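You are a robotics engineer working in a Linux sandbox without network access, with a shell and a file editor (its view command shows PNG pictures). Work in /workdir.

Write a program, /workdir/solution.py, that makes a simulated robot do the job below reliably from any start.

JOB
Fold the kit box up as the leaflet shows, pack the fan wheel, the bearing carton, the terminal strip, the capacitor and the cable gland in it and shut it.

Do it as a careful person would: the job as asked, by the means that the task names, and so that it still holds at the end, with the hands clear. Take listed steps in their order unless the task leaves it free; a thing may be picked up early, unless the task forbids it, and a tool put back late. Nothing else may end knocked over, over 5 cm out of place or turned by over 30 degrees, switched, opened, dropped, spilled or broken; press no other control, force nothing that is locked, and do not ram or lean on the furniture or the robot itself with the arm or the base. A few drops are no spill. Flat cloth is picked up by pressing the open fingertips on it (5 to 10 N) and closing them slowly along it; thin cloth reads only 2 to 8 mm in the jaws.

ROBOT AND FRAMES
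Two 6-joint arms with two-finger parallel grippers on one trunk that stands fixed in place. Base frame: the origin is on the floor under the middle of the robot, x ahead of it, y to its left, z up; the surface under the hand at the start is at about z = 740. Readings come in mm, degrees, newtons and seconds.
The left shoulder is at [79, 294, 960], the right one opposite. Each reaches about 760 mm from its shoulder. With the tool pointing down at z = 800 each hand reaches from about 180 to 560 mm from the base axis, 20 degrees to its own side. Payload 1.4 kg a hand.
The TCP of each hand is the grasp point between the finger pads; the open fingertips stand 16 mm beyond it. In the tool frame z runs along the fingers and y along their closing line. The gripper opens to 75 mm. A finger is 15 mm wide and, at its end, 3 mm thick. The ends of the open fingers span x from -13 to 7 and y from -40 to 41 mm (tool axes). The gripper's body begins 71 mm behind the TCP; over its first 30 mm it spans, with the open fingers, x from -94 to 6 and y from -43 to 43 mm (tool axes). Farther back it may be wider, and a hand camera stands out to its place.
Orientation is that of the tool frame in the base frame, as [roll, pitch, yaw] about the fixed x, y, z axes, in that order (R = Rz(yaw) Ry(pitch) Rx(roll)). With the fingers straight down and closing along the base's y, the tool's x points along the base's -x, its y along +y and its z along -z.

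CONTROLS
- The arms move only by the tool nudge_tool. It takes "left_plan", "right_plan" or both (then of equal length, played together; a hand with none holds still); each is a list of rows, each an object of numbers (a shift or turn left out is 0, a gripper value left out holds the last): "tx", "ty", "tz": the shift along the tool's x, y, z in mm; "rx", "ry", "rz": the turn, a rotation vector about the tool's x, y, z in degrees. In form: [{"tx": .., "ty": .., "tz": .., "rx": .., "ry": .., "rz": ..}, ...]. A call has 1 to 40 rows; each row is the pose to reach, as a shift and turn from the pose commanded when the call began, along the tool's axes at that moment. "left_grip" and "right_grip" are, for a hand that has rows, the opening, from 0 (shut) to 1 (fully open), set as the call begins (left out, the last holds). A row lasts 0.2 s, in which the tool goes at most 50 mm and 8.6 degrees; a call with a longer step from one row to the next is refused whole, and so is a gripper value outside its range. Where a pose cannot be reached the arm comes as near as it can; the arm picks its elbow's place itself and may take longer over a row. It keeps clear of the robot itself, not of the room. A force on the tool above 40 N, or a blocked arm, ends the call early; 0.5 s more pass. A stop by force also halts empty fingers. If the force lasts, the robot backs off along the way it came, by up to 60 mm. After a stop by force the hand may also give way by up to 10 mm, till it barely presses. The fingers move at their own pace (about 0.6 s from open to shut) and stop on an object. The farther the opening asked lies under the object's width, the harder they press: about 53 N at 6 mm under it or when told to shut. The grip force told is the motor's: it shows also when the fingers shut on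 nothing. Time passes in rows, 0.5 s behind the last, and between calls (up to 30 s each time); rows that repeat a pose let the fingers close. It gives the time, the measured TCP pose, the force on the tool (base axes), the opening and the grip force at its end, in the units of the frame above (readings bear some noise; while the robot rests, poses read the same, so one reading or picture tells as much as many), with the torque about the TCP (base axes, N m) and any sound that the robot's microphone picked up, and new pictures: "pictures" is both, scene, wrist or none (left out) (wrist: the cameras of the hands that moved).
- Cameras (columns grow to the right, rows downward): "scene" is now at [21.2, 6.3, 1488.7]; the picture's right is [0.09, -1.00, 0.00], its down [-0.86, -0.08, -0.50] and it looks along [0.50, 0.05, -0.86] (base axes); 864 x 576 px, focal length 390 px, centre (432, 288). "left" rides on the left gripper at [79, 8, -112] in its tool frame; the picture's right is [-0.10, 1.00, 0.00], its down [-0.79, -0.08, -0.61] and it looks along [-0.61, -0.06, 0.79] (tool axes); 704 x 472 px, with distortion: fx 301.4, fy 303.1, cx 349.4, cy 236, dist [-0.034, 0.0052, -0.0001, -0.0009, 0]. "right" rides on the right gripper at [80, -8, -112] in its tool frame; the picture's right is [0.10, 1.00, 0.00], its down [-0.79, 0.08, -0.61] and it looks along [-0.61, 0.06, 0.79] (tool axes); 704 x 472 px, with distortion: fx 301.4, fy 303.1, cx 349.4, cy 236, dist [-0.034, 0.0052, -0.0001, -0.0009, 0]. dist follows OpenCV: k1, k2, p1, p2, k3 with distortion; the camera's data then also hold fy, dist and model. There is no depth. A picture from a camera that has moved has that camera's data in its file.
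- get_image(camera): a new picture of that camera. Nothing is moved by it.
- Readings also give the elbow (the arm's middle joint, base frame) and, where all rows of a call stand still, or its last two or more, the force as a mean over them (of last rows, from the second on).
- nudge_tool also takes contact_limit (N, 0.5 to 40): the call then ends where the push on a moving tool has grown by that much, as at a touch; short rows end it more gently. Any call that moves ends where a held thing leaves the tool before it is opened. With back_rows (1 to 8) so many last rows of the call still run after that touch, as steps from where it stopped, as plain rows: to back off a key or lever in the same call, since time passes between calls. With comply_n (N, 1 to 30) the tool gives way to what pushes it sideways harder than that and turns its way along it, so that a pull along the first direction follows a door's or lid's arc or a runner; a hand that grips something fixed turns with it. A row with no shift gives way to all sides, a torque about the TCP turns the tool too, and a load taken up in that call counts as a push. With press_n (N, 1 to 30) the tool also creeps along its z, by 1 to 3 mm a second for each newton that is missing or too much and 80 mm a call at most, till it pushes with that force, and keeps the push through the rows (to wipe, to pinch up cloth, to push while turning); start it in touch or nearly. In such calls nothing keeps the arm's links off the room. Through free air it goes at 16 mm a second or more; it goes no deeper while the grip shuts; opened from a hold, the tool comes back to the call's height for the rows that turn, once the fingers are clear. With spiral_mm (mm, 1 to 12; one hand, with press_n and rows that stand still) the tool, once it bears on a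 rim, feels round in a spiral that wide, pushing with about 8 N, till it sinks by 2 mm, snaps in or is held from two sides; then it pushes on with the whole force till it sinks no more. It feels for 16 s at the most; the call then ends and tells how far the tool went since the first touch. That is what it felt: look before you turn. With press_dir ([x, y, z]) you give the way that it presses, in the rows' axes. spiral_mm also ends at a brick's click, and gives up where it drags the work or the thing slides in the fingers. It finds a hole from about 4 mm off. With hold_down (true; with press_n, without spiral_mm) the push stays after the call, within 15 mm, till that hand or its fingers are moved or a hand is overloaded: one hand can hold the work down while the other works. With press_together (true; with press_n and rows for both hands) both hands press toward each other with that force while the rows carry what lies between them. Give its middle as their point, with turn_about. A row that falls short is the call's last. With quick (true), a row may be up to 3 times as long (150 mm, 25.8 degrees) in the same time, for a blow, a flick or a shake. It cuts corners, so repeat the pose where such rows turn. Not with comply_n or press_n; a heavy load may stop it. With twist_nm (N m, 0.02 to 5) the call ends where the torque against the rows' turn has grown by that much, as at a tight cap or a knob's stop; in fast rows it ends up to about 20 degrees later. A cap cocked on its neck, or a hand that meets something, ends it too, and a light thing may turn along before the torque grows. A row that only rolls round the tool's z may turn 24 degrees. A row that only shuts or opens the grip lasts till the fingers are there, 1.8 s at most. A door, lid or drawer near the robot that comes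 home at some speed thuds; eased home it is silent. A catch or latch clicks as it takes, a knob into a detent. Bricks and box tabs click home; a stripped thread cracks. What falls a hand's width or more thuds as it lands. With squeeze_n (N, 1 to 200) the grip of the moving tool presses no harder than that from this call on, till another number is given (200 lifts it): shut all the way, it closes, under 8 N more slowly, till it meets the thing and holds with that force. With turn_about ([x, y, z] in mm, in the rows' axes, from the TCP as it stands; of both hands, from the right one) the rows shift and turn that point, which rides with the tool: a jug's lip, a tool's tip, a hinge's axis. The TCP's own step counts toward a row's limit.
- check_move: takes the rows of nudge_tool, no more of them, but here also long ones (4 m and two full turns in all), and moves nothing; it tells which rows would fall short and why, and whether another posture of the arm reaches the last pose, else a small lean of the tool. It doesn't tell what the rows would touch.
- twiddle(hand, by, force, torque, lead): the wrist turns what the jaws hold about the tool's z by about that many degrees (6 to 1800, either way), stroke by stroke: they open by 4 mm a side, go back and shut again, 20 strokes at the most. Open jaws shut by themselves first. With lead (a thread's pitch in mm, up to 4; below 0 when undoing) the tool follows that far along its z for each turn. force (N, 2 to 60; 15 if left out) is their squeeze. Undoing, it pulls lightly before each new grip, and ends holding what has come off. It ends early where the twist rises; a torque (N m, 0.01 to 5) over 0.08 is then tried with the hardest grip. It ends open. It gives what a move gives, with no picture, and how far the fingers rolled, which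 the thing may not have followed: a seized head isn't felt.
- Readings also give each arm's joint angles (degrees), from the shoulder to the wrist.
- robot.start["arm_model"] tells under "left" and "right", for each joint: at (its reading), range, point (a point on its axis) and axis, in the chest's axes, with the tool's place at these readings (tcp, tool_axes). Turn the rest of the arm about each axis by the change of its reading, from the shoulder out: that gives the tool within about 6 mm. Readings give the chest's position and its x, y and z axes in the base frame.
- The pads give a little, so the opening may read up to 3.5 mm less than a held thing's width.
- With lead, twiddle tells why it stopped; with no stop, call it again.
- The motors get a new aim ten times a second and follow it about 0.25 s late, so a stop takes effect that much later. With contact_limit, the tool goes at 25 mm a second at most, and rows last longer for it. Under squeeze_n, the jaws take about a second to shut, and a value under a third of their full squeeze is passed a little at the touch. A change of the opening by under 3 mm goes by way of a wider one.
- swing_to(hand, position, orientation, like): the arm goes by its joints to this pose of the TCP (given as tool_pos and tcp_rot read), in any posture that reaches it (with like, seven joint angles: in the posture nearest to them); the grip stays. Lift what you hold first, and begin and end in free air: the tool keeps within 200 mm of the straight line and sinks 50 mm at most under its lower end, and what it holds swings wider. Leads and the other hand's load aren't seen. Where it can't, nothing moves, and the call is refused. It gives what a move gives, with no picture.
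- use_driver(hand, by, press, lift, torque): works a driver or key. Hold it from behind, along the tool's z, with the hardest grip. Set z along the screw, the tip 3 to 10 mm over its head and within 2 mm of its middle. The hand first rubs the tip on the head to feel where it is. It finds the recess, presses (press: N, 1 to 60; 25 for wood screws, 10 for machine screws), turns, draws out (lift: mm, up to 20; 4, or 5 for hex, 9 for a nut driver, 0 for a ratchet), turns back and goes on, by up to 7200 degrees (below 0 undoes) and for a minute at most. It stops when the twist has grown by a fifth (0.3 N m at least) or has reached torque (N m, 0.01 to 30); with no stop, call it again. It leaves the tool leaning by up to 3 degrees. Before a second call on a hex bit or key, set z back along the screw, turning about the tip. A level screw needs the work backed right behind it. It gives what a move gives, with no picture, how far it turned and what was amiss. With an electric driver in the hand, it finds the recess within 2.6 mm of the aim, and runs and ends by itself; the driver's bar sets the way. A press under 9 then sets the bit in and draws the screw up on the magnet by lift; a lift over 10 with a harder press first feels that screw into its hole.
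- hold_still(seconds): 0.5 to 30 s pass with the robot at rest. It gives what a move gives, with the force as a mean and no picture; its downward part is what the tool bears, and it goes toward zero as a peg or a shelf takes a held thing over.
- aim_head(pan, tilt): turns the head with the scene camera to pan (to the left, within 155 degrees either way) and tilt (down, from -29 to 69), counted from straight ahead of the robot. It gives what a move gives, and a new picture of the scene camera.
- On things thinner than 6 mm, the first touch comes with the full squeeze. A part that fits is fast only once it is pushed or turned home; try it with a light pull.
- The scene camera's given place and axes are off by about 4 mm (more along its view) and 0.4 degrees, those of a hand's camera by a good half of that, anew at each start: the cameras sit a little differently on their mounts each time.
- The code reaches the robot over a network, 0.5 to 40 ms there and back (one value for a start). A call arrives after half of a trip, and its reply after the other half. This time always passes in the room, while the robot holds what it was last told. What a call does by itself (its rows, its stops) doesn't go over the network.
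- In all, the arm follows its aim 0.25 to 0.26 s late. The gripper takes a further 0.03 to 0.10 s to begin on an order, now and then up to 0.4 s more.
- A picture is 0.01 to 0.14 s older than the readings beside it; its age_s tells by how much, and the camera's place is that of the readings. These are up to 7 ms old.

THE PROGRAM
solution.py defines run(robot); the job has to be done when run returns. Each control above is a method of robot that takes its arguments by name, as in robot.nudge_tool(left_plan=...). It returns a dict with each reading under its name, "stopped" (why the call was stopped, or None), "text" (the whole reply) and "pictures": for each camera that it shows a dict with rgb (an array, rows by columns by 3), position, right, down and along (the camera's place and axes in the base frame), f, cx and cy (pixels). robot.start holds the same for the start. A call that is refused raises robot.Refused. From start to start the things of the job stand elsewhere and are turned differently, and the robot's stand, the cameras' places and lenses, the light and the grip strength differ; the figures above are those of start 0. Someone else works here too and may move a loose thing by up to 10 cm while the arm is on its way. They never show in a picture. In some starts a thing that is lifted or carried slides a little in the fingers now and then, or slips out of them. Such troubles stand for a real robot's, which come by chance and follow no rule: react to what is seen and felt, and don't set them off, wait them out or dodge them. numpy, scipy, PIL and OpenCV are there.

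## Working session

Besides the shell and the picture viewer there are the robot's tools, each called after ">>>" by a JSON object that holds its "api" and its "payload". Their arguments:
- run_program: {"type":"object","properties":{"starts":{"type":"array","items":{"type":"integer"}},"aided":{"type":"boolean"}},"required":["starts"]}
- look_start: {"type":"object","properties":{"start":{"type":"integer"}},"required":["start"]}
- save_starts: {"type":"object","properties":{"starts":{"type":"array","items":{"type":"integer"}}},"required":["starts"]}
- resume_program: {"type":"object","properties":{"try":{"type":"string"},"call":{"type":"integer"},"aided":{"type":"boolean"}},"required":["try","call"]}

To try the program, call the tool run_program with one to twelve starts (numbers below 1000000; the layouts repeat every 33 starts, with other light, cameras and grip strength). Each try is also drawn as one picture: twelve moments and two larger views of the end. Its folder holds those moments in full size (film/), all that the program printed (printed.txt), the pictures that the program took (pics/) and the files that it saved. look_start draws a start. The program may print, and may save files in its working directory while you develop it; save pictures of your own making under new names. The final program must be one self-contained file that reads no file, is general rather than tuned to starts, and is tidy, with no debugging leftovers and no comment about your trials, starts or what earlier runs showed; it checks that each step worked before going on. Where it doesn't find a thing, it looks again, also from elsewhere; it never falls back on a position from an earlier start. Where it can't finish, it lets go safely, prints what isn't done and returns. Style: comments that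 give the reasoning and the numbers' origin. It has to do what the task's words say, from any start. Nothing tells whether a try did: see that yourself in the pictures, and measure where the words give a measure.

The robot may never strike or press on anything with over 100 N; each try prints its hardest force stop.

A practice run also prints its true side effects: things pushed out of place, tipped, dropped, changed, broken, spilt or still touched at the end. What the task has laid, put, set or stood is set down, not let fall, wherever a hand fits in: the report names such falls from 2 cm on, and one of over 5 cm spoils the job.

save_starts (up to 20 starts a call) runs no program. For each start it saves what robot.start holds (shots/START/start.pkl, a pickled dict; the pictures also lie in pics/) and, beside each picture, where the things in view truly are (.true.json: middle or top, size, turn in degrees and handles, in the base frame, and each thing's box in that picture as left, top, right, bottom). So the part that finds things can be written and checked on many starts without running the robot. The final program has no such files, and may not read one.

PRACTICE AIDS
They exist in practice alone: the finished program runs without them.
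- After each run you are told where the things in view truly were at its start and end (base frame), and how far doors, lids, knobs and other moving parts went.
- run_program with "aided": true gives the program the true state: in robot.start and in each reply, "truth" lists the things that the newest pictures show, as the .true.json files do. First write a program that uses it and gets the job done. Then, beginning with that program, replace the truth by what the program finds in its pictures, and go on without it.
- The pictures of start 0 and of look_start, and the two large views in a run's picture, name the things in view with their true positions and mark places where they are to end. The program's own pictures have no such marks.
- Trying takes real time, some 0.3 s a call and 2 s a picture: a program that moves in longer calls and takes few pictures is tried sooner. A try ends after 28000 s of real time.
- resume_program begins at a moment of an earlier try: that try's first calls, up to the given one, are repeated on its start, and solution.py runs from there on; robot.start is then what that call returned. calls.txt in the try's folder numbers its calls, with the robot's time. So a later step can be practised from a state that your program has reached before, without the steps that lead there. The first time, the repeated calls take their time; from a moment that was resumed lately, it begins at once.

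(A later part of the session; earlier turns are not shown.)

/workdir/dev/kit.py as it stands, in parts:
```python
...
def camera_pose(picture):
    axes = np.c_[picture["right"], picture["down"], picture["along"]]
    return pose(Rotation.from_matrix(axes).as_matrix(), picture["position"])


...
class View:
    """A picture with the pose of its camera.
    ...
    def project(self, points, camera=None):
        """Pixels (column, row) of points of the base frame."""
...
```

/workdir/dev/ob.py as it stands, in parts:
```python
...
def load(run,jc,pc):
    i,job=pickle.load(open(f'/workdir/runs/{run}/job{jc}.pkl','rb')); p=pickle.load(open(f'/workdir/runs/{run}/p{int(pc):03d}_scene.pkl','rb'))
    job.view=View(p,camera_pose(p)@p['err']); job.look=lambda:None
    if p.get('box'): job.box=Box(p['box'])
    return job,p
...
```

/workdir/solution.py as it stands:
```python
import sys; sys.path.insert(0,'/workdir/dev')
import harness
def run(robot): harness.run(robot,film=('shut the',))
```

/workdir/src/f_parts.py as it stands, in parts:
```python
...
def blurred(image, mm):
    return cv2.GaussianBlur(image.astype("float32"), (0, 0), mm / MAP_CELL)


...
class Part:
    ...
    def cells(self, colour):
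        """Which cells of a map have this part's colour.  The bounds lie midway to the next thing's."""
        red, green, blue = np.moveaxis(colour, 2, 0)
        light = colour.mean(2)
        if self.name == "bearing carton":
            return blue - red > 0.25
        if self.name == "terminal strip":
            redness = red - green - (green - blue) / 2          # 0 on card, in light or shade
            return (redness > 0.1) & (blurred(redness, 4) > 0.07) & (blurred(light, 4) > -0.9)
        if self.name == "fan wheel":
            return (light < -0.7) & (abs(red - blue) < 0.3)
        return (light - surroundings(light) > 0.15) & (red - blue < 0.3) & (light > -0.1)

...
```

```bash
cd /workdir; cat src/e_calib.py; cat dev/harness.py dev/go.sh dev/mk.sh dev/k.sh dev/fp.py dev/full.py dev/ob.py dev/v.py
```

```text
# ---------------------------------------------------------------------------------- calibration
# The readings put a hand up to 15 mm and 5 degrees from where it is, too far for 3 mm card.  The
# flat blank is a target of known shape, so each hand takes pictures of it in a dozen postures.

def scene_camera_error(box, view):
    """The scene camera's error as far as the blank shows it, weighed against the given spread."""
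    given = view.camera
    information = refine_camera(box, view, (3, 2, 2))
    prior = np.diag(1 / np.square([4, 4, 6, 0.4, 0.4, 0.4]))
    return small_pose(np.linalg.solve(information + prior,
                                      information @ six_of(inverse(given) @ view.camera)))


def calibration_aims(hand, box, count=12):
    """Postures within easy reach, unlike each other, in which the hand's camera sees the blank."""
    marks = apply(box.frame, MARKS[MARKS[:, 6] > 0, :3])
    middle, candidates = apply(box.frame, [50, 0, 0]), []
    for share in Halton(6, scramble=False).random(350):
        lean = rotation(60 * share[0] * np.array([cos(360 * share[1]), sin(360 * share[1]), 0]))
        yaw = 300 * share[2] - 150
        place = [250 + 220 * share[3], middle[1] + hand.side * (380 * share[4] - 100),
                 TABLE_Z + 110 + 70 * share[5]]
        aim = pointing(place, lean @ -UP, lean @ [-cos(yaw), -sin(yaw), 0])
        camera, wrist = aim.frame @ hand.mount, apply(aim.frame, [0, 0, -216])
        seen = apply(inverse(camera), marks)
        seen = seen[seen[:, 2] > 0, :2] / seen[seen[:, 2] > 0, 2:]
        # The hand itself fills the picture's lower middle.
        seen = seen[(abs(seen) < [1.1, 0.72]).all(1) & ((seen[:, 1] < 0) | (abs(seen[:, 0]) > 0.75))]
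        if (len(seen) > 110 and np.linalg.eigvalsh(np.cov(seen.T))[0] > 0.025
                and 200 < wrist[0] < 480 and hand.side * wrist[1] > -100
                and camera[2, 3] > TABLE_Z + 130 and hand.arm.room(aim.frame) > 10):
            candidates.append((len(seen), hand.arm.solve(aim.frame)[0], aim))
    chosen = sorted(candidates, key=lambda c: c[0])[-1:]
    while len(chosen) < min(count, len(candidates)):
        chosen.append(max(candidates, key=lambda c: min(np.linalg.norm(
            (c[1] - other[1]) * [2, 2, 2, 1, 1, 0.6]) for other in chosen)))
    return [aim for _, _, aim in chosen]


def sight_blank(box, view, rough):
    """The camera's pose from one picture with its information matrix, or None if unsure."""
    if rough:
        seen = match_outline(box, view, np.arange(-9, 10, 3))
        view.camera = box.frame @ inverse(seen.frame) @ view.camera
    information = refine_camera(box, view, (20, 14, 9, 6, 4, 2, 2) if rough else (9, 6, 4, 2, 2))
    agreement = Edges(box, view).agreement()
    if np.isfinite(agreement).sum() > 60 and np.nanmean(agreement) > 0.7:
        return view.camera, information
    return None


def fingertip_pixels(hand, views):
    """Where the two open fingertips show; over many pictures the background averages out."""
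    grey = np.median([view.picture["rgb"].mean(2) for view in views], 0).astype("float32")
    # The corner of each finger that shows uppermost, fitted over many calibrations.
    corners = np.array([[7.0, side * (hand.jaw / 2 + 1.5), -1.7] for side in (-1, 1)])
    pixels = []
    for column, row in np.round(views[0].project(corners, hand.mount)).astype(int):
        patch = cv2.resize(grey[row - 25:row + 25, column - 25:column + 25], None, fx=4, fy=4,
                           interpolation=cv2.INTER_CUBIC)
        finger = patch < (np.percentile(patch, 5) + np.median(patch)) / 2
        top = min(finger.any(1).argmax(), len(finger) - 5)
        across = np.average(np.arange(200), weights=finger[top + 4] + 1e-9)
        pixels.append(np.array([across, top]) / 4 - 0.375 + [column - 25, row - 25])
    return corners, np.array(pixels)


def fit_arm(hand, sightings, tips=None):
    """Sets the arm's errors to those that explain the sightings; returns each one's miss."""
    slack = np.diag(np.square([0.7, 0.7, 0.7, 0.2, 0.2, 0.2]))      # play in the joints
    whitening = [np.linalg.cholesky(np.linalg.inv(slack + 3 * np.linalg.pinv(information))).T
                 for _, _, information in sightings]

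    def misses(errors):
        return np.array([white @ six_of(inverse(hand.camera(angles, errors)) @ camera)
                         for white, (angles, camera, _) in zip(whitening, sightings)])

    def all_misses(errors):
        each = misses(errors)
        each /= (1 + (each ** 2).sum(1, keepdims=True) / 40) ** 0.4      # tames a wrong sighting
        parts = [each.ravel(), (errors - Arm.USUAL) / Arm.SPREAD]
        if tips:
            view, corners, pixels = tips
            off = view.project(corners, small_pose(errors[16:]) @ hand.mount) - pixels
            parts.append(3 * np.arctan(off.ravel() / 2))
        return np.concatenate(parts)

    hand.arm.errors = least_squares(all_misses, hand.arm.errors, x_scale=Arm.SPREAD,
                                    max_nfev=8, ftol=1e-3).x
    return np.linalg.norm(misses(hand.arm.errors), axis=1)


def calibrate(hand, box):
    hand.rig.frame, hand.arm.errors = np.eye(4), Arm.USUAL.copy()
    shots, sightings = [], []
    for aim in calibration_aims(hand, box):
        try:
            hand.swing(aim)
        except Trouble:
            continue
        shots.append((hand.look(), hand.angles))
        sighting = sight_blank(box, shots[-1][0], rough=True)
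        if sighting:
            sightings.append((shots[-1][1], *sighting))
            if len(sightings) in (1, 3):            # an early guess guides the later pictures
                fit_arm(hand, sightings)
    if len(sightings) < 4:
        raise Trouble(f"the {hand.name} camera does not find the blank")
    views = [view for view, _ in shots]
    tips = views[0], *fingertip_pixels(hand, views)
    fit_arm(hand, sightings, tips)
    sightings = []
    for view, angles in shots:
        view.camera = hand.camera(angles)
        sighting = sight_blank(box, view, rough=False)
        if sighting:
            sightings.append((angles, *sighting))
    if len(sightings) < 6 or (fit_arm(hand, sightings, tips) < 6).sum() < 6:
        raise Trouble(f"the {hand.name} camera's pictures do not agree")
    hand.resync()
    hand.park()

"""dev harness: logging, truth comparison, resume"""
import sys,os,glob,pickle,time,traceback,warnings; sys.path.insert(0,'/workdir/dev'); warnings.filterwarnings('ignore')
import numpy as np, kit
from kit import *
np.set_printoptions(precision=1,suppress=True,linewidth=200)
AB={c:''.join(w[0] for w in c.split()) for c in CREASES}; TN={'left lid wing':'left wing','right lid wing':'right wing','lid flap':'flap'}
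def fmt(b): return '(%.0f,%.0f,%.0f) '%(b['x'],b['y'],wrap(b['heading']))+' '.join('%s=%.0f'%(AB[c],b[c]) for c in CREASES if abs(b[c])>2)
def tru(T):
    o={}
    for t in T or []:
        n=t['name'][8:]
        if t['name']=='kit box': o.update(x=t['centre'][0],y=t['centre'][1],heading=t['yaw']+90)
        elif 'now' in t: o[TN.get(n,n)]=t['now']
    return o
class Spy:
    def __init__(s,robot,n): s.r=robot; s.n=n; s.start=robot.start; s.Refused=robot.Refused; s.job=None; s.truth=None; s.film=False; s.log=open('log.txt','w',buffering=1)
    def __getattr__(s,k):
        def f(**a):
            if s.film and k=='nudge_tool': a['pictures']='both' if a.get('pictures') else 'scene'
            s.n+=1; r=getattr(s.r,k)(**a); j=s.job; line='%d %s'%(s.n,k[:5])
            for c,p in (r.get('pictures') or {}).items():
                pickle.dump(dict(p,truth=r.get('truth'),err=j.rig.camera_error,box=j.box and j.box.values),open(f'p{s.n:03d}_{c}.pkl','wb'))
                if c=='scene': s.truth=r.get('truth')
            if 'left_tool_pos' in r:
                j.rig.readings.update(r); fr=sys._getframe(1); names=[]
                while fr and len(names)<1:
                    if fr.f_code.co_name not in('call','move','go','swing','reach','rise','park','look','wait','<lambda>') : names.append('%s:%d'%(fr.f_code.co_name,fr.f_lineno))
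                    fr=fr.f_back
                line+=' '+names[0]
                for h in j.rig.hands.values():
                    if h.name+'_plan' in a:
                        n=h.now; line+=' |%s aim%s got%s rot%s F%s jaw%.1f'%(h.name[0],h.aim.frame[:3,3].round().astype(int),n[:3,3],turn_of(n@inverse(h.aim.frame)).round().astype(int),(-np.array(h.reading('ft_force'))@j.rig.frame[:3,:3]).round().astype(int),h.jaw)
                if s.film and r.get('truth'): line+=' '+' '.join('%s=%.0f'%(AB.get(k,k[0]),v) for k,v in tru(r['truth']).items() if abs(v)>2)
            extra=[l[:220] for l in r['text'].split('\n') if l.split(':')[0] not in r or 'heard' in l or 'out of reach' in l]
            if r.get('stopped'): extra.append('STOP '+r['stopped'])
            s.log.write(' '.join(line.split()+extra).replace('[ ','[')+'\n')
            return r
        return f
def run(robot,resume=None,stop=None,film=(),patch=None):
    """resume=(run,call) or {start-key:(run,call)}"""
    first=0
    if resume:
        first,job=pickle.load(open('/workdir/runs/%s/job%d.pkl'%resume,'rb')); spy=Spy(robot,resume[1]); job.rig.robot=spy; job.rig.readings.update(robot.start); job.rig.clicks=0
    if resume and not hasattr(job,'locked'): job.locked=True; job.box=job.box.but(TRAY)
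    if not resume: spy=Spy(robot,0); job=Job(spy)
    spy.job=job; ob=Job.observe
    def observe(self,*a,**k):
        ob(self,*a,**k); T=tru(spy.truth); e=Edges(self.box,self.view).agreement()
        spy.log.write('  OBS %s ag%.2f  ERR %s\n'%(fmt(self.box),np.nanmean(e),' '.join('%s%+.0f'%(AB.get(k,k[0]),wrap(self.box[k]-v) if k=='heading' else self.box[k]-v) for k,v in T.items() if k in POSE or abs(self.box[k]-v)>3.5)))
    Job.observe=observe
    if patch: patch(job)
    out=[]
    for i,(name,step,*args) in list(enumerate(job.steps()))[first:]:
        job.rig.robot=None; v=job.view; job.view=None; keep=job.rig.readings.pop('pictures',None); pickle.dump((i,job),open(f'job{spy.n}.pkl','wb')); job.rig.robot=spy; job.view=v
        if stop and stop in name: break
        if job.view is None and i: job.view=job.rig.look() 
        spy.film=any(f in name for f in film); n0=spy.n; t=time.time(); c=time.process_time(); spy.log.write('== %d %s\n'%(n0,name))
        try: step(*args)
        except Exception as e:
            print('FAILED',name,'@%d'%n0,'call',spy.n,repr(e) if isinstance(e,Trouble) else traceback.format_exc()[-700:]); break
        finally: spy.log.write('   took %d calls %.0fs cpu %.0fs\n'%(spy.n-n0,time.time()-t,time.process_time()-c))
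    print('end',job.box and fmt(job.box))
#!/bin/sh
# go.sh "kwargs": writes the dev solution
sh /workdir/dev/mk.sh; python -m pyflakes /workdir/dev/kit.py 2>/dev/null
printf "import sys; sys.path.insert(0,'/workdir/dev')\nimport harness\ndef run(robot): harness.run(robot,$1)\n" > /workdir/solution.py
#!/bin/sh
cat /workdir/src/[a-z]_*.py > /workdir/dev/kit.py
#!/bin/sh
# k.sh DIR from to [width] [strip-regex]: compact log
awk -v a=$2 -v b=$3 '{ if ($1 ~ /^[0-9]+$/) n=$1; if ($1=="==") n=$2; if (n>=a && n<=b && $1!="took" && (($2!="swing" && $2!="get_i" && $2!="hold_") || /STOP|sound|click/)) print }' /workdir/runs/$1/log.txt | sed -E "s/ nudge / /; s/\.([] ])/\1/g; s/rot\[[-01 ]*\] //g; s/ [lr][bf]e=[0-9]*//g; s/ [lr]s=(8[5-9]|9[0-2])//g; s/the force on the tool passed.*/40N/; s/approached as far as the arm can//; s/${5:-@@}//g" | cut -c1-${4:-170}
"""part finder vs truth over the scene pictures of runs: fp.py glob [every]"""
import sys,glob,pickle,warnings; sys.path.insert(0,'/workdir/dev'); warnings.filterwarnings('ignore')
from harness import *
pat=sys.argv[1]; every=int(sys.argv[2]) if len(sys.argv)>2 else 6; only=sys.argv[3] if len(sys.argv)>3 else ''
fits={}
for d in sorted(glob.glob('/workdir/runs/'+pat)):
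    js=sorted(glob.glob(d+'/job*.pkl'),key=lambda p:int(p.split('job')[-1][:-4])); job=pickle.load(open(js[-1],'rb'))[1]
    if job.table is None: continue
    job.table.wide|=(paint([np.argwhere(job.table.top)])>0)&(MAP_X<480)
    fs=[f for f in sorted(glob.glob(d+'/p*_scene.pkl'))]; keep=[]
    obs=set(); prev=None
    for l in open(d+'/log.txt'):
        if 'OBS' in l and prev and prev[1]=='get_i': obs.add(int(prev[0]))
        prev=l.split()
    fs=[f for f in fs if int(f[-13:-10]) in obs][2:]
    for f in fs[::every]:
        p=pickle.load(open(f,'rb')); v=View(p,camera_pose(p)@p['err']); T={t['name']:t for t in p['truth']}
        if 'kit box' not in T or T['kit box']['centre'][2]<700: continue
        if any(t.get('now',0)>80 for n,t in T.items() if n=='kit box back wall'): continue
        for part in kit_parts():
            if part.name not in T or only not in part.name: continue
            search=part.bores if part.name=='cable gland' else part.blobs
            c=sorted(search(v,job.table.wide),key=lambda c:-c[0]); t=np.array(T[part.name]['centre'][:2])
            good=[x for x in c if np.linalg.norm(x[1]-t)<25]; bad=[x for x in c if np.linalg.norm(x[1]-t)>=25]
            g=good[0][0] if good else 0; b=bad[0][0] if bad else 0; fits.setdefault(part.name,[]).append((g,b))
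            if g<0.6 or b>min(g-0.08,0.55): print(d[-11:],f[-14:-10],part.name,'good %.2f bad %.2f'%(g,b),t,T[part.name]['centre'][2],bad[0][1] if bad else '')
for k,v in fits.items(): v=np.array(v); print(k,len(v),'good',np.percentile(v[:,0],[0,5,50]).round(2).tolist(),'bad',np.percentile(v[:,1],[50,95,100]).round(2).tolist())
"""whole-job dry run (no physics): catches Python errors and unreachable aims.  full.py RUN START"""
import sys,glob,traceback; sys.path.insert(0,'/workdir/dev')
from dry import *
import dry
Job.agreement=1; kit.print=lambda *a: None
def go(runno,start):
    f=sorted(glob.glob(f'/workdir/runs/{runno}_start{start}/job*.pkl'),key=lambda p:int(p.split('job')[-1][:-4]))
    first,job=pickle.load(open(f[3],'rb')); d=f[3].rsplit('/',1)[0]; job.locked=False; job.rig.clicks=0
    p=pickle.load(open(sorted(glob.glob(d+'/p0[0-5]*_scene.pkl'))[-1],'rb')); job.view=View(p,camera_pose(p)@p['err']); rig=job.rig
    rig.call=lambda *a,**k: rec.append(None)
    def observe(expected=None,*scans):
        for h in rig.hands.values(): h.park()
        job.box=job.box.but(expected or {}); rig.frame=job.box.frame
    job.observe=observe; L=job.locate; cur=[None]
    job.locate=lambda part: L(part) if part.place is None else None
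    T=job.take; S=job.set_down
    def take(part,hand,facing,*a): JW[0]=part.width(facing); cur[0]=part,facing; T(part,hand,facing,*a)
    def sd(hand,aim,*a):
        S(hand,aim,*a); part,facing=cur[0]; F=rig.frame@aim.frame; part.place=F[:2,3].copy(); part.yaw+=bearing(*F[:2,0])-facing
    job.take=take; job.set_down=sd
    Across.outer_finger=property(lambda s:42 if abs(s.point[1])>100 else 0)
    out=[str([round(job.stand(*SIDES_AT)[k]) for k in POSE])]
    for name,step,*args in job.steps()[first:]:
        rec.clear(); JW[0]=9 if 'shut' not in name else 60; e=''
        try: step(*args)
        except Trouble as t: e=str(t)
        except Exception: print(name,traceback.format_exc()[-400:]); sys.exit()
        R=[r for r in rec if r]
        if R:
            w=min(R); x=min(r[5] for r in R)
            if e or w[0]<2 or x<165: out.append('  %s: %.0f%s%d@%s%d x%.0f %s'%(name,*w[:5],x,e))
        elif e: out.append(name+' '+e)
    print(start,'\n'.join(out))
for s in sys.argv[2:]: go(sys.argv[1],s)
"""offline observe: ob.py RUN JOBCALL PICCALL 'python expr using job'"""
import sys,pickle,time,warnings; sys.path.insert(0,'/workdir/dev'); warnings.filterwarnings('ignore')
from harness import *
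def load(run,jc,pc):
    i,job=pickle.load(open(f'/workdir/runs/{run}/job{jc}.pkl','rb')); p=pickle.load(open(f'/workdir/runs/{run}/p{int(pc):03d}_scene.pkl','rb'))
    job.view=View(p,camera_pose(p)@p['err']); job.look=lambda:None
    if p.get('box'): job.box=Box(p['box'])
    return job,p
def show(job,boxes,crop=(290,200,300),W=600,out='/workdir/pics/a.png'):
    ims=[]
    for b in boxes:
        x0,y0,w=crop; k=W/w; im=cv2.resize(job.view.picture['rgb'][y0:y0+w*2//3,x0:x0+w,::-1],None,fx=k,fy=k,interpolation=cv2.INTER_CUBIC); im=(255*(im/255)**.8).astype('uint8')
        if b is not None:
            e=Edges(b,job.view)
            for p,a in zip(e.pixels,e.agreement()): cv2.circle(im,tuple(np.round((p+.5-[x0,y0])*k-.5).astype(int)),1,(255,0,0) if np.isnan(a) else (0,int(255*a),int(255*(1-a))),-1)
        ims.append(im)
    cv2.imwrite(out,np.hstack(ims))
if __name__=='__main__':
    job,p=load(*sys.argv[1:4]); t=time.process_time(); exec(sys.argv[4]); print(fmt(job.box),'ag %.2f'%job.agreement,'%.1fs'%(time.process_time()-t)); print(' true',{AB.get(k,k):round(v) for k,v in tru(p['truth']).items()})
#!/usr/bin/env python3
"""v.py RUN spec...   spec = NNNc (c in s,l,r) or a-b:c ; montage to pics/a.png"""
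import sys,glob,cv2,numpy as np,os
run=sorted(glob.glob(f'/workdir/runs/{sys.argv[1]}*'))[0]
N={'s':'scene','l':'left','r':'right'}; fs=[]; W=int(os.environ.get('W',470)); C=int(os.environ.get('C',3))
for a in sys.argv[2:]:
    if '-' in a:
        lo,hi=map(int,a[:-1].split('-')); fs+=[f for i in range(lo,hi+1) for f in glob.glob(f'{run}/p{i:03d}_{N[a[-1]]}.pkl')]
    else: fs+=glob.glob(f'{run}/p{int(a[:-1]):03d}_{N[a[-1]]}.pkl')
ims=[]
for f in fs:
    im=__import__('pickle').load(open(f,'rb'))['rgb'][:,:,::-1].copy()
    if 'scene' in f:
        x0,y0,w=map(int,os.environ.get('CROP','260,130,345').split(',')); im=im[y0:y0+w*2//3,x0:x0+w]
    else: im=im[::-1,::-1]
    im=cv2.resize(im,(W,W*2//3),interpolation=cv2.INTER_CUBIC if im.shape[1]<W else cv2.INTER_AREA); im=(255*(im/255)**.8).astype('uint8')
    cv2.putText(im,os.path.basename(f)[1:6],(4,18),0,.6,(0,0,255),2); ims.append(im)
while len(ims)%C and len(ims)>C: ims.append(ims[0]*0)
cv2.imwrite('/workdir/pics/a.png',np.vstack([np.hstack(ims[i:i+C]) for i in range(0,len(ims),C)]))
```

```bash
cd /workdir; grep -h "out of reach" runs/086_*/log.txt | cut -c1-520 | head -14; echo; grep -n "^==" runs/086_start6/log.txt | tail -3; tail -22 runs/086_start6/log.txt | cut -c1-330
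```

```text
71 nudge take:1703 |r aim[215 101 749] got[214.3 101.8 773.4] rot[0 0 0] F[1 1 -1] jaw55.8 right hand out of reach, approached as far as the arm can: row 3 (row 3: the arm would meet the robot's body; short by 9.0 mm and 0.0 degrees)
80 nudge take:1703 |r aim[215 101 749] got[215.8 101.4 773.1] rot[0 0 0] F[0 1 0] jaw56.2 right hand out of reach, approached as far as the arm can: row 3 (row 3: the arm would meet the robot's body; short by 10.0 mm and 0.0 degrees)
89 nudge take:1703 |r aim[215 101 749] got[213.7 101.6 773.7] rot[0 0 0] F[-1 -1 -1] jaw55.7 right hand out of reach, approached as far as the arm can: row 3 (row 3: the arm would meet the robot's body; short by 10.0 mm and 0.0 degrees)
98 nudge take:1703 |r aim[215 101 749] got[214.3 101. 773.6] rot[0 0 0] F[2 2 0] jaw56.2 right hand out of reach, approached as far as the arm can: row 3 (row 3: the arm would meet the robot's body; short by 10.0 mm and 0.0 degrees)
246 nudge tip_over_wall:1238 |l aim[14 -113 78] got[12.5 -113.7 79.3] rot[0 -3 0] F[5 2 2] jaw1.8 left hand out of reach, approached as far as the arm can: row 11 (row 11: the arm would meet the other arm; short by 3.0 mm and 2.0 degrees)
251 nudge let_go:1574 |l aim[16 -114 124] got[12.7 -111.7 114.9] rot[0 1 0] F[1 0 1] jaw16.0 left hand out of reach, approached as far as the arm can: row 3 (row 3: the arm would meet the other arm; short by 5.0 mm and 0.0 degrees)
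252 nudge let_go:1574 |l aim[13 -112 170] got[13. -111.6 115. ] rot[-2 3 0] F[1 0 0] jaw16.0 left hand out of reach, approached as far as the arm can: row 1 (row 1: the arm would meet the other arm; short by 18.0 mm and 1.0 degrees)
337 nudge fold_wing:1374 |r aim[71 -90 120] got[65. -92. 121.1] rot[-2 2 6] F[2 3 1] jaw2.0 right hand out of reach, approached as far as the arm can: row 22 (row 22: the arm would meet the other arm; short by 2.0 mm and 3.0 degrees)
129 nudge slide_box:1096 |l aim[-91 15 12] got[-92.9 14.7 42.8] rot[0 0 0] F[1 0 0] jaw0.1 left hand out of reach, approached as far as the arm can: row 3 (row 3: the arm would meet the robot's body; short by 28.0 mm and 0.0 degrees)
140 nudge slide_box:1097 |l aim[-91 15 3] got[-93.5 19.6 3.9] rot[1 0 0] F[0 0 -5] jaw0.1 |r aim[140 -20 3] got[135.5 -21.9 2.3] rot[0 1 0] F[0 0 -6] jaw0.0 left hand out of reach, approached as far as the arm can: row 4 (row 4: the arm would meet the robot's body; short by 9.0 mm and 2.0 degrees)
156 nudge slide_box:1097 |l aim[-91 15 3] got[-93.2 17.3 4. ] rot[1 0 0] F[0 1 -5] jaw0.0 |r aim[140 -20 3] got[136.4 -16.9 2.5] rot[0 1 0] F[0 -2 -9] jaw0.3 left hand out of reach, approached as far as the arm can: row 4 (row 4: the arm would meet the robot's body; short by 9.0 mm and 2.0 degrees)
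172 nudge slide_box:1097 |l aim[-91 15 3] got[-93. 18.5 3.9] rot[1 1 0] F[0 1 -5] jaw0.0 |r aim[140 -20 3] got[134.2 -19. 2.2] rot[0 1 0] F[0 -1 -8] jaw0.0 left hand out of reach, approached as far as the arm can: row 4 (row 4: the arm would meet the robot's body; short by 10.0 mm and 2.0 degrees)
188 nudge slide_box:1097 |l aim[-91 15 3] got[-94.5 17.7 4.6] rot[0 0 0] F[0 0 -1] jaw0.0 |r aim[140 -20 3] got[134. -21.6 3.5] rot[0 1 0] F[0 0 -4] jaw0.1 left hand out of reach, approached as far as the arm can: row 3 (row 3: the arm would meet the robot's body; short by 11.0 mm and 2.0 degrees)
252 nudge tip_over_wall:1238 |l aim[14 -112 78] got[11.5 -112.2 78.1] rot[0 -2 0] F[4 1 3] jaw2.2 left hand out of reach, approached as far as the arm can: row 11 (row 11: the arm would meet the other arm; short by 3.0 mm and 2.0 degrees)

392:== 337 raise the back wall and the lid
414:== 356 fold in the left wing
435:== 374 fold in the right wing
373 swing observe:1506
374 get_i
  OBS (340,9,3) fw=90 wt=80 iw=99 bw=32 l=36 ls=89 lfe=90 lbe=90 lw=84 rs=89 rfe=90 rbe=89 ag0.92  ERR x+6 y+0 h-0 rw-12
   took 18 calls 71s cpu 1s
== 374 fold in the right wing
375 swing hold_down:1071
376 nudge hold_down:1071 |l aim[-25 62 12] got[-23.6 63.5 14.6] rot[0 0 0] F[1 0 0] jaw11.7
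377 nudge hold_down:1072 |l aim[-25 62 3] got[-34.5 70.8 -0.1] rot[2 2 0] F[1 2 -24] jaw11.7
378 swing pinch:1327
379 nudge pinch:1328 |r aim[140 -158 147] got[139.4 -156. 147.4] rot[0 0 0] F[1 1 0] jaw49.9
380 nudge pinch:1329 |r aim[136 -127 101] got[137.1 -127.4 105.2] rot[0 0 0] F[-1 0 0] jaw49.9
381 nudge pinch:1330 |r aim[136 -127 101] got[133.2 -125.6 105.7] rot[0 1 0] F[1 0 -3] jaw2.0
382 nudge fold_wing:1374 |r aim[71 -90 120] got[64.9 -93. 121.7] rot[-2 2 6] F[2 5 0] jaw2.0 right hand out of reach, approached as far as the arm can: row 22 (row 22: the arm would meet the other arm; short by 2.0 mm and 4.0 degrees)
383 swing let_go:1564
384 nudge let_go:1568 |l aim[-36 70 1] got[-31.2 66.2 6.3] rot[-1 -1 1] F[-1 0 -1] jaw25.8
385 swing let_go:1564
386 nudge let_go:1568 |r aim[64 -94 122] got[63.5 -94.2 122.3] rot[0 0 0] F[0 1 -1] jaw16.1
387 nudge let_go:1574 |l aim[-34 90 41] got[-34.1 90. 38.7] rot[0 0 0] F[-1 1 2] jaw26.0
388 nudge let_go:1574 |l aim[-34 90 96] got[-34.1 90.8 95. ] rot[0 0 0] F[0 1 0] jaw26.0
389 nudge let_go:1574 |r aim[45 -71 155] got[63.3 -94.2 122.4] rot[0 0 0] F[0 0 0] jaw16.1 right hand out of reach, approached as far as the arm can: row 1 (row 1: the arm would meet the other arm; short by 15.0 mm and 0.0 degrees)
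390 nudge let_go:1574 |r aim[63 -94 177] got[61.8 -95.1 173.7] rot[0 0 0] F[1 0 1] jaw16.1
   took 17 calls 43s cpu 0s
```

```bash
cd /workdir; ls runs/030_start3 | head; grep -i -A6 "check" runs/030_start3/printed.txt | cut -c1-400 | head -30; grep -h -i "check_move" -r runs/0[0-4]*/calls.txt | head -3 | cut -c1-600
```

```text
calls.txt
film
film.png
p120_scene.pkl
p121_left.pkl
p122_right.pkl
pics
printed.txt
solution.py
120 272.5 s check_move
```

```bash
cd /workdir; tail -25 runs/030_start3/printed.txt | cut -c1-400; grep -n "check_move" runs/030_start3/solution.py dev/*.py | head -3; cat runs/086_start6/printed.txt | head -8 | cut -c1-400; cat dev/dry.py; sh dev/k.sh 086_start3 240 262 260 | head -30
```

```text
dict_keys(['stopped', 'text', 'left hand would fall short', 'pictures']) left hand would fall short: row 2, 3, 4 (row 2: the arm would meet the other arm; short by 11.0 mm and 0.0 degrees; no clear posture reaches the last pose from here; it does with the tool turned by [-30.0, 0.0, 0.0] degrees about the base axes)
119 x | l cmd [ 10. -15.  12.] got [ 11.  -15.8  26.9] F [ 0.5 -0.2 -0.3] | r cmd [-178.  -20.   90.] got [-180.3  -19.9   86.3] F [0.5 0.2 0.4] 
clock: 272.5
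left_tool_pos: [460.0, 0.0, 781.4]
left_tcp_rot: [179.8, 25.2, 89.7]
left_ft_force: [0.5, -0.2, -0.3]
left_wrist_torque: [0.0, 0.01, -0.05]
left_grip_width: 60.2
left_grip_force: 0.1
left_joint angles: [34.0, 52.7, 0.0, 73.9, 38.6, 69.3, -53.6]
left_elbow: [252.8, 172.3, 1119.2]
left hand out of reach, approached as far as the arm can: row 4 (row 4: the arm would meet the other arm; short by 10.0 mm and 0.0 degrees)
right_tool_pos: [268.8, -10.7, 842.3]
right_tcp_rot: [179.7, -0.6, -90.1]
right_ft_force: [0.5, 0.2, 0.4]
right_wrist_torque: [0.0, -0.05, -0.03]
right_grip_width: 0.0
right_grip_force: 37.8
right_joint angles: [57.9, 33.1, 0.0, 93.7, 53.8, 90.1, -31.9]
right_elbow: [149.1, -159.9, 1182.8]
left joints allow a turn about the tool's z of: [40.0, 0.0]
chest position: [0.1, 0.1, 960.1]
chest axes: [[1.0, 0.0, 0.0], [0.0, 1.0, 0.0], [0.0, 0.0, 1.0]]
head pan, tilt: [2.8, 52.3]
runs/030_start3/solution.py:6:    r=robot.check_move(left_plan=rows(g,'left',[tip([10,-15,z],FB(1)) for z in (20,0,-20,-60)])); print(r.keys(),r['text'])
moving the box: left hand out of reach, approached as far as the arm can; looking again
folding the right wing: right hand out of reach, approached as far as the arm can; looking again
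FAILED fold in the right wing @374 call 391 Trouble('swing_to was refused: it found no way there; nothing moved')
end (340,9,3) fw=90 wt=80 iw=99 bw=32 l=36 ls=89 lfe=90 lbe=90 lw=84 rs=89 rfe=90 rbe=89
"""kinematic dry run of the primitives: least joint room per step, for the arm models of several starts"""
import sys,pickle; sys.path.insert(0,'/workdir/dev')
import kit; from kit import *
np.set_printoptions(precision=0,suppress=True,linewidth=200)
class Fake:
    Refused=KeyError
    def __init__(s,start): s.start=start
rec=[]
def setup(start):
    rig=Rig(Fake(pickle.load(open(f'/workdir/shots/{start}/start.pkl','rb'))))
    rig.call=lambda *a,**k: rec.append(None)
    return rig
Hand.now=property(lambda s:s.aim.frame); JW=[3]; Hand.jaw=property(lambda s:JW[0])
def note(h,goal,q):
    L=h.arm.limits; m=np.minimum(q-L[:,0],L[:,1]-q); m[2]=min(m[2],q[2]-20); miss=np.linalg.norm((h.arm.true_pose(q)-goal.frame)[:3,3])
    fr=sys._getframe(2)
    while fr.f_code.co_name in('move','go','swing','reach','rise','<dictcomp>','nc','sw','both','pinch','unpinch'): fr=fr.f_back
    if fr.f_code.co_name=='park': return
    P=apply(goal.frame,[[x,y,z] for x in (-94,6) for y in (-43,43) for z in (-87,-117,-150)]+[[100,y,z] for y in(-25,25) for z in(-108,-150)]); low=P[P[:,2]<862]
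    rec.append((m.min() if miss<1 else -miss,h.name[0],int(m.argmin()),fr.f_code.co_name,fr.f_lineno,low[:,0].min() if len(low) else 999))
NC=Hand.command_for
def nc(s,g,q): r=NC(s,g,q); note(s,g,r[0]); return r
Hand.command_for=nc
def run(rig,at,name,f,jaw=3):
    rec.clear(); rig.frame=on_table(*at); JW[0]=jaw; e=''
    for h in rig.hands.values(): h.park()
    try: f()
    except Trouble as t: e=str(t)
    R=[r for r in rec if r]; w=min(R); return '%s:%dc %.0f%s%d@%s%d x%.0f %s'%(name,len(rec)-len(R),*w[:5],min(r[5] for r in R),e)
if __name__=='__main__':
  for s in map(int,sys.argv[1:]):
    rig=setup(s); l,r=rig.left,rig.right; print(s,l.arm.points[0],r.arm.points[0])
    B=lambda at,**k: Box({q.replace('_',' '):v for q,v in k.items()}).at(*at)
    route=lambda a,b:[B(np.array(a)+t*(np.array(b)-a)) for t in np.linspace(0,1,13)]
    for a in [(FRONT_AT,'tipF',lambda:tip_over_wall(l,-1)),(FRONT_AT,'roll',lambda:roll_front(l)),(FRONT_AT,'tipB',lambda:tip_over_wall(r,1)),
      (FRONT_AT,'carry',lambda:carry_box(r,route(FRONT_AT,PACK_AT)),9),(PACK_AT,'raise',lambda:raise_lid(r,B(PACK_AT,back_wall=15))),
      (PACK_AT,'wingL',lambda:fold_wing(l,B(PACK_AT,back_wall=44,lid=31))),(PACK_AT,'wingR',lambda:fold_wing(r,B(PACK_AT,back_wall=38,lid=31))),
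      (PACK_AT,'flap',lambda:fold_flap(r,B(PACK_AT,back_wall=36,lid=32))),(PACK_AT,'carry',lambda:carry_box(r,route(PACK_AT,SHUT_AT)),9),(SHUT_AT,'shut',lambda:shut_lid(l,r),60)]:
        print('  ',run(rig,*a))
240 roll_front:1284 |l aim[-63 0 75] got[-64.1 0.8 71.2] F[0 0 0] jaw0.0
241 roll_front:1285 |l aim[-63 0 48] got[-65.5 1.6 44.6] F[0 -1 -21] jaw0.0
242 roll_front:1286 |l aim[-63 0 48] got[-63.9 1.2 48 ] F[-1 -2 -1] jaw0.0
243 roll_front:1286 |l aim[-63 0 95] got[-65.2 0.1 91.1] F[0 1 0] jaw0.0
  OBS (383,-11,-84) fw=86 wt=78 iw=99 ls=93 rs=84 ag0.92  ERR x-5 y-1 h-0
== 245 bend the back wall
247 tip_over_wall:1235 |l aim[-25 -112 20] got[-27 -113.4 20.3] F[0 0 0] jaw34.9
249 hold_down:1071 |r aim[85 12 12] got[83.8 12.7 14.9] F[0 1 0] jaw0.0
250 hold_down:1072 |r aim[85 12 3] got[87.8 10.6 0.8] F[2 -1 -24] jaw0.0
251 tip_over_wall:1237 |l aim[-25 -112 20] got[-26.2 -112.3 20.3] F[1 0 -1] jaw2.2
252 tip_over_wall:1238 |l aim[14 -112 78] got[11.5 -112.2 78.1] rot[0 -2 0] F[4 1 3] jaw2.2 left hand out of reach, : row 11 (row 11: the arm would meet the other arm; short by 3.0 mm and 2.0 degrees)
254 let_go:1568 |l aim[12 -112 78] got[9.5 -111.4 78.5] F[0 1 -1] jaw16.2
256 let_go:1568 |r aim[88 11 1] got[81.8 6.9 8.8] rot[-2 2 0] F[0 2 -4] jaw13.9
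257 let_go:1574 |l aim[15 -112 123] got[12.7 -111.6 109.3] F[-1 0 1] jaw16.2 left hand out of reach, : row 3 (row 3: the arm would meet the other arm; short by 9.0 mm and 0.0 degrees)
258 let_go:1574 |l aim[13 -112 164] got[12.6 -111.6 109.6] F[-1 0 1] jaw16.2 left hand out of reach, : row 1 (row 1: the arm would meet the other arm; short by 18.0 mm and 0.0 degrees)
259 let_go:1574 |r aim[116 11 36] got[110.8 7.5 34.7] F[0 0 1] jaw14.2
260 let_go:1574 |r aim[116 11 91] got[112.6 8.2 90.2] F[-1 0 0] jaw14.2
```

```bash
cd /workdir; cat > dev/sv.py <<'E'
"""crops of the strip inside the box with colour stats"""
import sys,glob,pickle,warnings; sys.path.insert(0,'/workdir/dev'); warnings.filterwarnings('ignore')
from harness import *
ims=[]
for d in sorted(glob.glob('/workdir/runs/08[356]_*')):
    got=0
    for f in sorted(glob.glob(d+'/p[45]*_scene.pkl')):
        p=pickle.load(open(f,'rb')); T={t['name']:t for t in p['truth'] or []}
        if 'kit box' not in T or 'terminal strip' not in T: continue
        if any(t.get('now',0)>60 for n,t in T.items() if n=='kit box back wall'): continue
        c=np.array(T['terminal strip']['centre']); b=np.array(T['kit box']['centre'])
        if np.linalg.norm((c-b)[:2])>90 or c[2]<700: continue
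        v=View(p,camera_pose(p)@p['err']); x,y=v.project(b+[20,0,0]).astype(int)
        rg=v.colour[...,0]-v.colour[...,1]; gb=v.colour[...,1]-v.colour[...,2]
        w=np.s_[y-55:y+45,x-75:x+75]
        a=cv2.resize(p['rgb'][w][...,::-1],None,fx=3,fy=3,interpolation=cv2.INTER_CUBIC)
        g=lambda m:cv2.resize(cv2.applyColorMap(np.clip(m*255,0,255).astype('uint8'),cv2.COLORMAP_JET),None,fx=3,fy=3,interpolation=cv2.INTER_NEAREST)
        ims.append(np.hstack([a,g(rg[w]/0.5),g((rg-gb/2)[w]/0.3)])); print(f[-26:]); break
cv2.imwrite('/workdir/pics/a.png',np.vstack(ims[:4]))
E
sh dev/mk.sh; python dev/sv.py | head
```

```text
/085_start2/p406_scene.pkl
/086_start1/p407_scene.pkl
086_start11/p401_scene.pkl
086_start12/p407_scene.pkl
086_start15/p410_scene.pkl
/086_start3/p410_scene.pkl
/086_start5/p419_scene.pkl
/086_start7/p423_scene.pkl
/086_start9/p412_scene.pkl
```

View /workdir/pics/a.png

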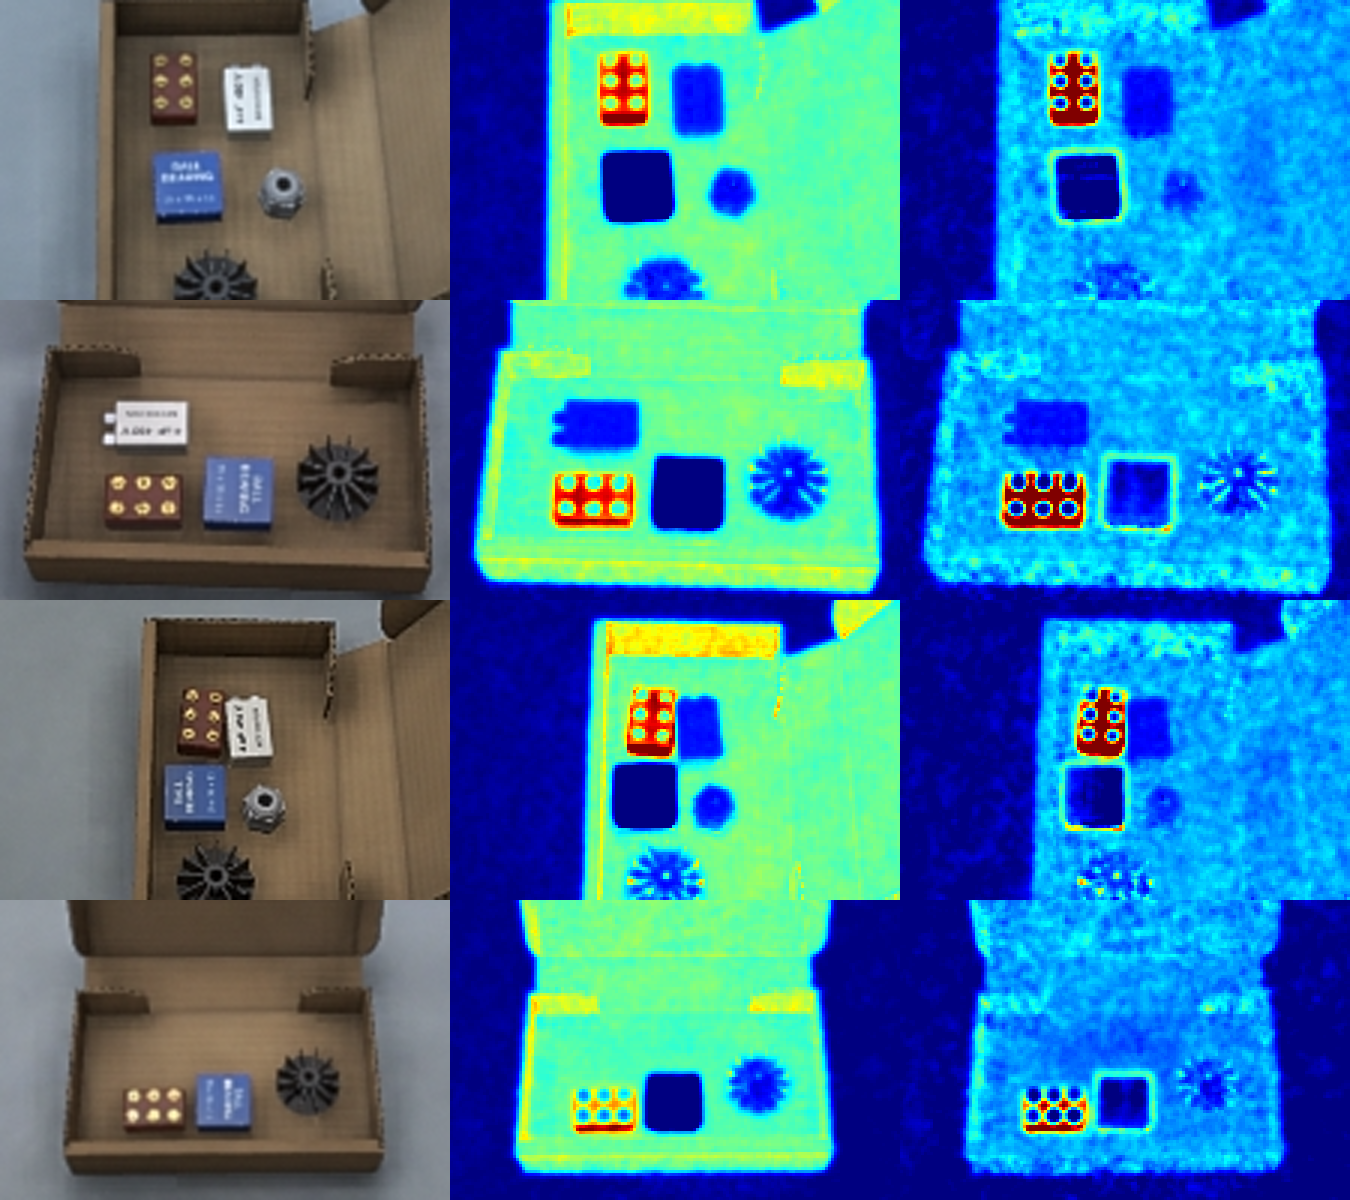

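```bash
cd /workdir; python - <<'E'
import re
s=open('src/f_parts.py').read()
s=s.replace('''            redness = red - green - (green - blue) / 2          # 0 on card, in light or shade
            return (redness > 0.1) & (blurred(redness, 4) > 0.07) & (blurred(light, 4) > -0.9)''','''            redness = red - green - 0.8 * (green - blue)        # 0 on the table and on card
            return (redness > 0.08) & (red - green > 0.2) & (blurred(light, 4) > -0.9)''')
open('src/f_parts.py','w').write(s)
E
sh dev/mk.sh; time python dev/fp.py '08[0-6]_*' 3 strip | tail -40
```

```text
/082_start2 p238 terminal strip good 0.00 bad 0.00 [475. 227.] 751.0 
/082_start2 p241 terminal strip good 0.00 bad 0.00 [475. 227.] 751.0 
/082_start2 p244 terminal strip good 0.00 bad 0.00 [475. 227.] 751.0 
082_start29 p255 terminal strip good 0.00 bad 0.00 [450. 233.] 751.0 
082_start29 p258 terminal strip good 0.00 bad 0.00 [450. 233.] 751.0 
terminal strip 147 good [0.0, 0.67, 0.84] bad [0.0, 0.0, 0.0]
real	0m30.276s
user	0m28.848s
sys	0m2.717s
```

```bash
cd /workdir; CROP=150,100,560 W=700 C=2 python dev/v.py 082_start2 238s; time python dev/fp.py '08[0-6]_*' 3 | tail -40
```

```text
/082_start2 p241 bearing carton good 0.00 bad 0.00 [265. 294.] 748.0 
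/082_start2 p241 terminal strip good 0.00 bad 0.00 [475. 227.] 751.0 
/082_start2 p241 capacitor good 0.00 bad 0.00 [337. 231.] 749.0 
/082_start2 p244 bearing carton good 0.00 bad 0.00 [265. 294.] 748.0 
/082_start2 p244 terminal strip good 0.00 bad 0.00 [475. 227.] 751.0 
/082_start2 p244 capacitor good 0.00 bad 0.00 [337. 231.] 749.0 
/082_start2 p259 bearing carton good 0.00 bad 0.00 [265. 294.] 748.0 
/082_start2 p259 capacitor good 0.00 bad 0.00 [337. 231.] 749.0 
082_start29 p255 bearing carton good 0.00 bad 0.00 [455. 416.] 748.0 
082_start29 p255 terminal strip good 0.00 bad 0.00 [450. 233.] 751.0 
082_start29 p255 capacitor good 0.00 bad 0.41 [479. 322.] 749.0 [606.2 602.6]
082_start29 p258 bearing carton good 0.00 bad 0.00 [455. 416.] 748.0 
082_start29 p258 terminal strip good 0.00 bad 0.00 [450. 233.] 751.0 
082_start29 p258 capacitor good 0.00 bad 0.41 [479. 322.] 749.0 [606.2 602.6]
/084_start2 p406 capacitor good 0.91 bad 0.57 [439. -50.] 752.0 [ 501.7 -112.6]
/085_start2 p406 capacitor good 0.91 bad 0.57 [427. -62.] 752.0 [ 501.4 -112.5]
/086_start1 p374 capacitor good 0.84 bad 0.60 [548. 252.] 749.0 [327.8   3.4]
/086_start1 p407 capacitor good 0.92 bad 0.59 [357.  59.] 752.0 [328.5   4. ]
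/086_start1 p407 cable gland good 0.31 bad 0.40 [ 338. -302.] 754.0 [389.5 458.6]
/086_start1 p437 capacitor good 0.90 bad 0.61 [357.  59.] 752.0 [328.2   4. ]
/086_start1 p437 cable gland good 0.34 bad 0.39 [ 338. -302.] 754.0 [388.5 458.4]
086_start11 p371 capacitor good 0.87 bad 0.66 [483. 223.] 749.0 [318.3   6.3]
086_start11 p401 capacitor good 0.90 bad 0.59 [434. -65.] 752.0 [ 510.1 -154.9]
086_start15 p399 capacitor good 0.83 bad 0.58 [417. 241.] 749.0 [326.4   3.3]
086_start15 p429 capacitor good 0.87 bad 0.56 [425. -48.] 752.0 [ 499.9 -110.9]
/086_start3 p199 capacitor good 0.89 bad 0.58 [379. 235.] 749.0 [ 250.9 -126.4]
/086_start3 p388 capacitor good 0.89 bad 0.66 [355. 242.] 749.0 [321.8   7.3]
/086_start6 p057 capacitor good 0.83 bad 0.66 [340. 281.] 749.0 [215.5 -67.1]
/086_start6 p090 capacitor good 0.85 bad 0.69 [340. 281.] 749.0 [215.8 -67.3]
/086_start6 p229 capacitor good 0.83 bad 0.66 [340. 281.] 749.0 [217.3 -70.8]
/086_start6 p266 capacitor good 0.84 bad 0.57 [340. 281.] 749.0 [218.3  80.3]
/086_start7 p089 cable gland good 1.05 bad 0.56 [ 370. -339.] 751.0 [468. 600.]
/086_start7 p449 capacitor good 0.89 bad 0.59 [419. -24.] 752.0 [510.3 -47.9]
/086_start9 p373 capacitor good 0.85 bad 0.65 [470. 222.] 749.0 [321.1   9.8]
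/086_start9 p423 capacitor good 0.89 bad 0.69 [368.  63.] 752.0 [323.  10.]
fan wheel 151 good [0.65, 0.72, 0.81] bad [0.0, 0.41, 0.47]
bearing carton 151 good [0.0, 0.0, 0.94] bad [0.0, 0.0, 0.0]
terminal strip 147 good [0.0, 0.67, 0.84] bad [0.0, 0.0, 0.0]
capacitor 151 good [0.0, 0.37, 0.86] bad [0.0, 0.6, 0.69]
cable gland 151 good [0.31, 0.66, 1.06] bad [0.36, 0.48, 0.56]
real	1m16.645s
user	1m17.061s
sys	0m3.377s
```

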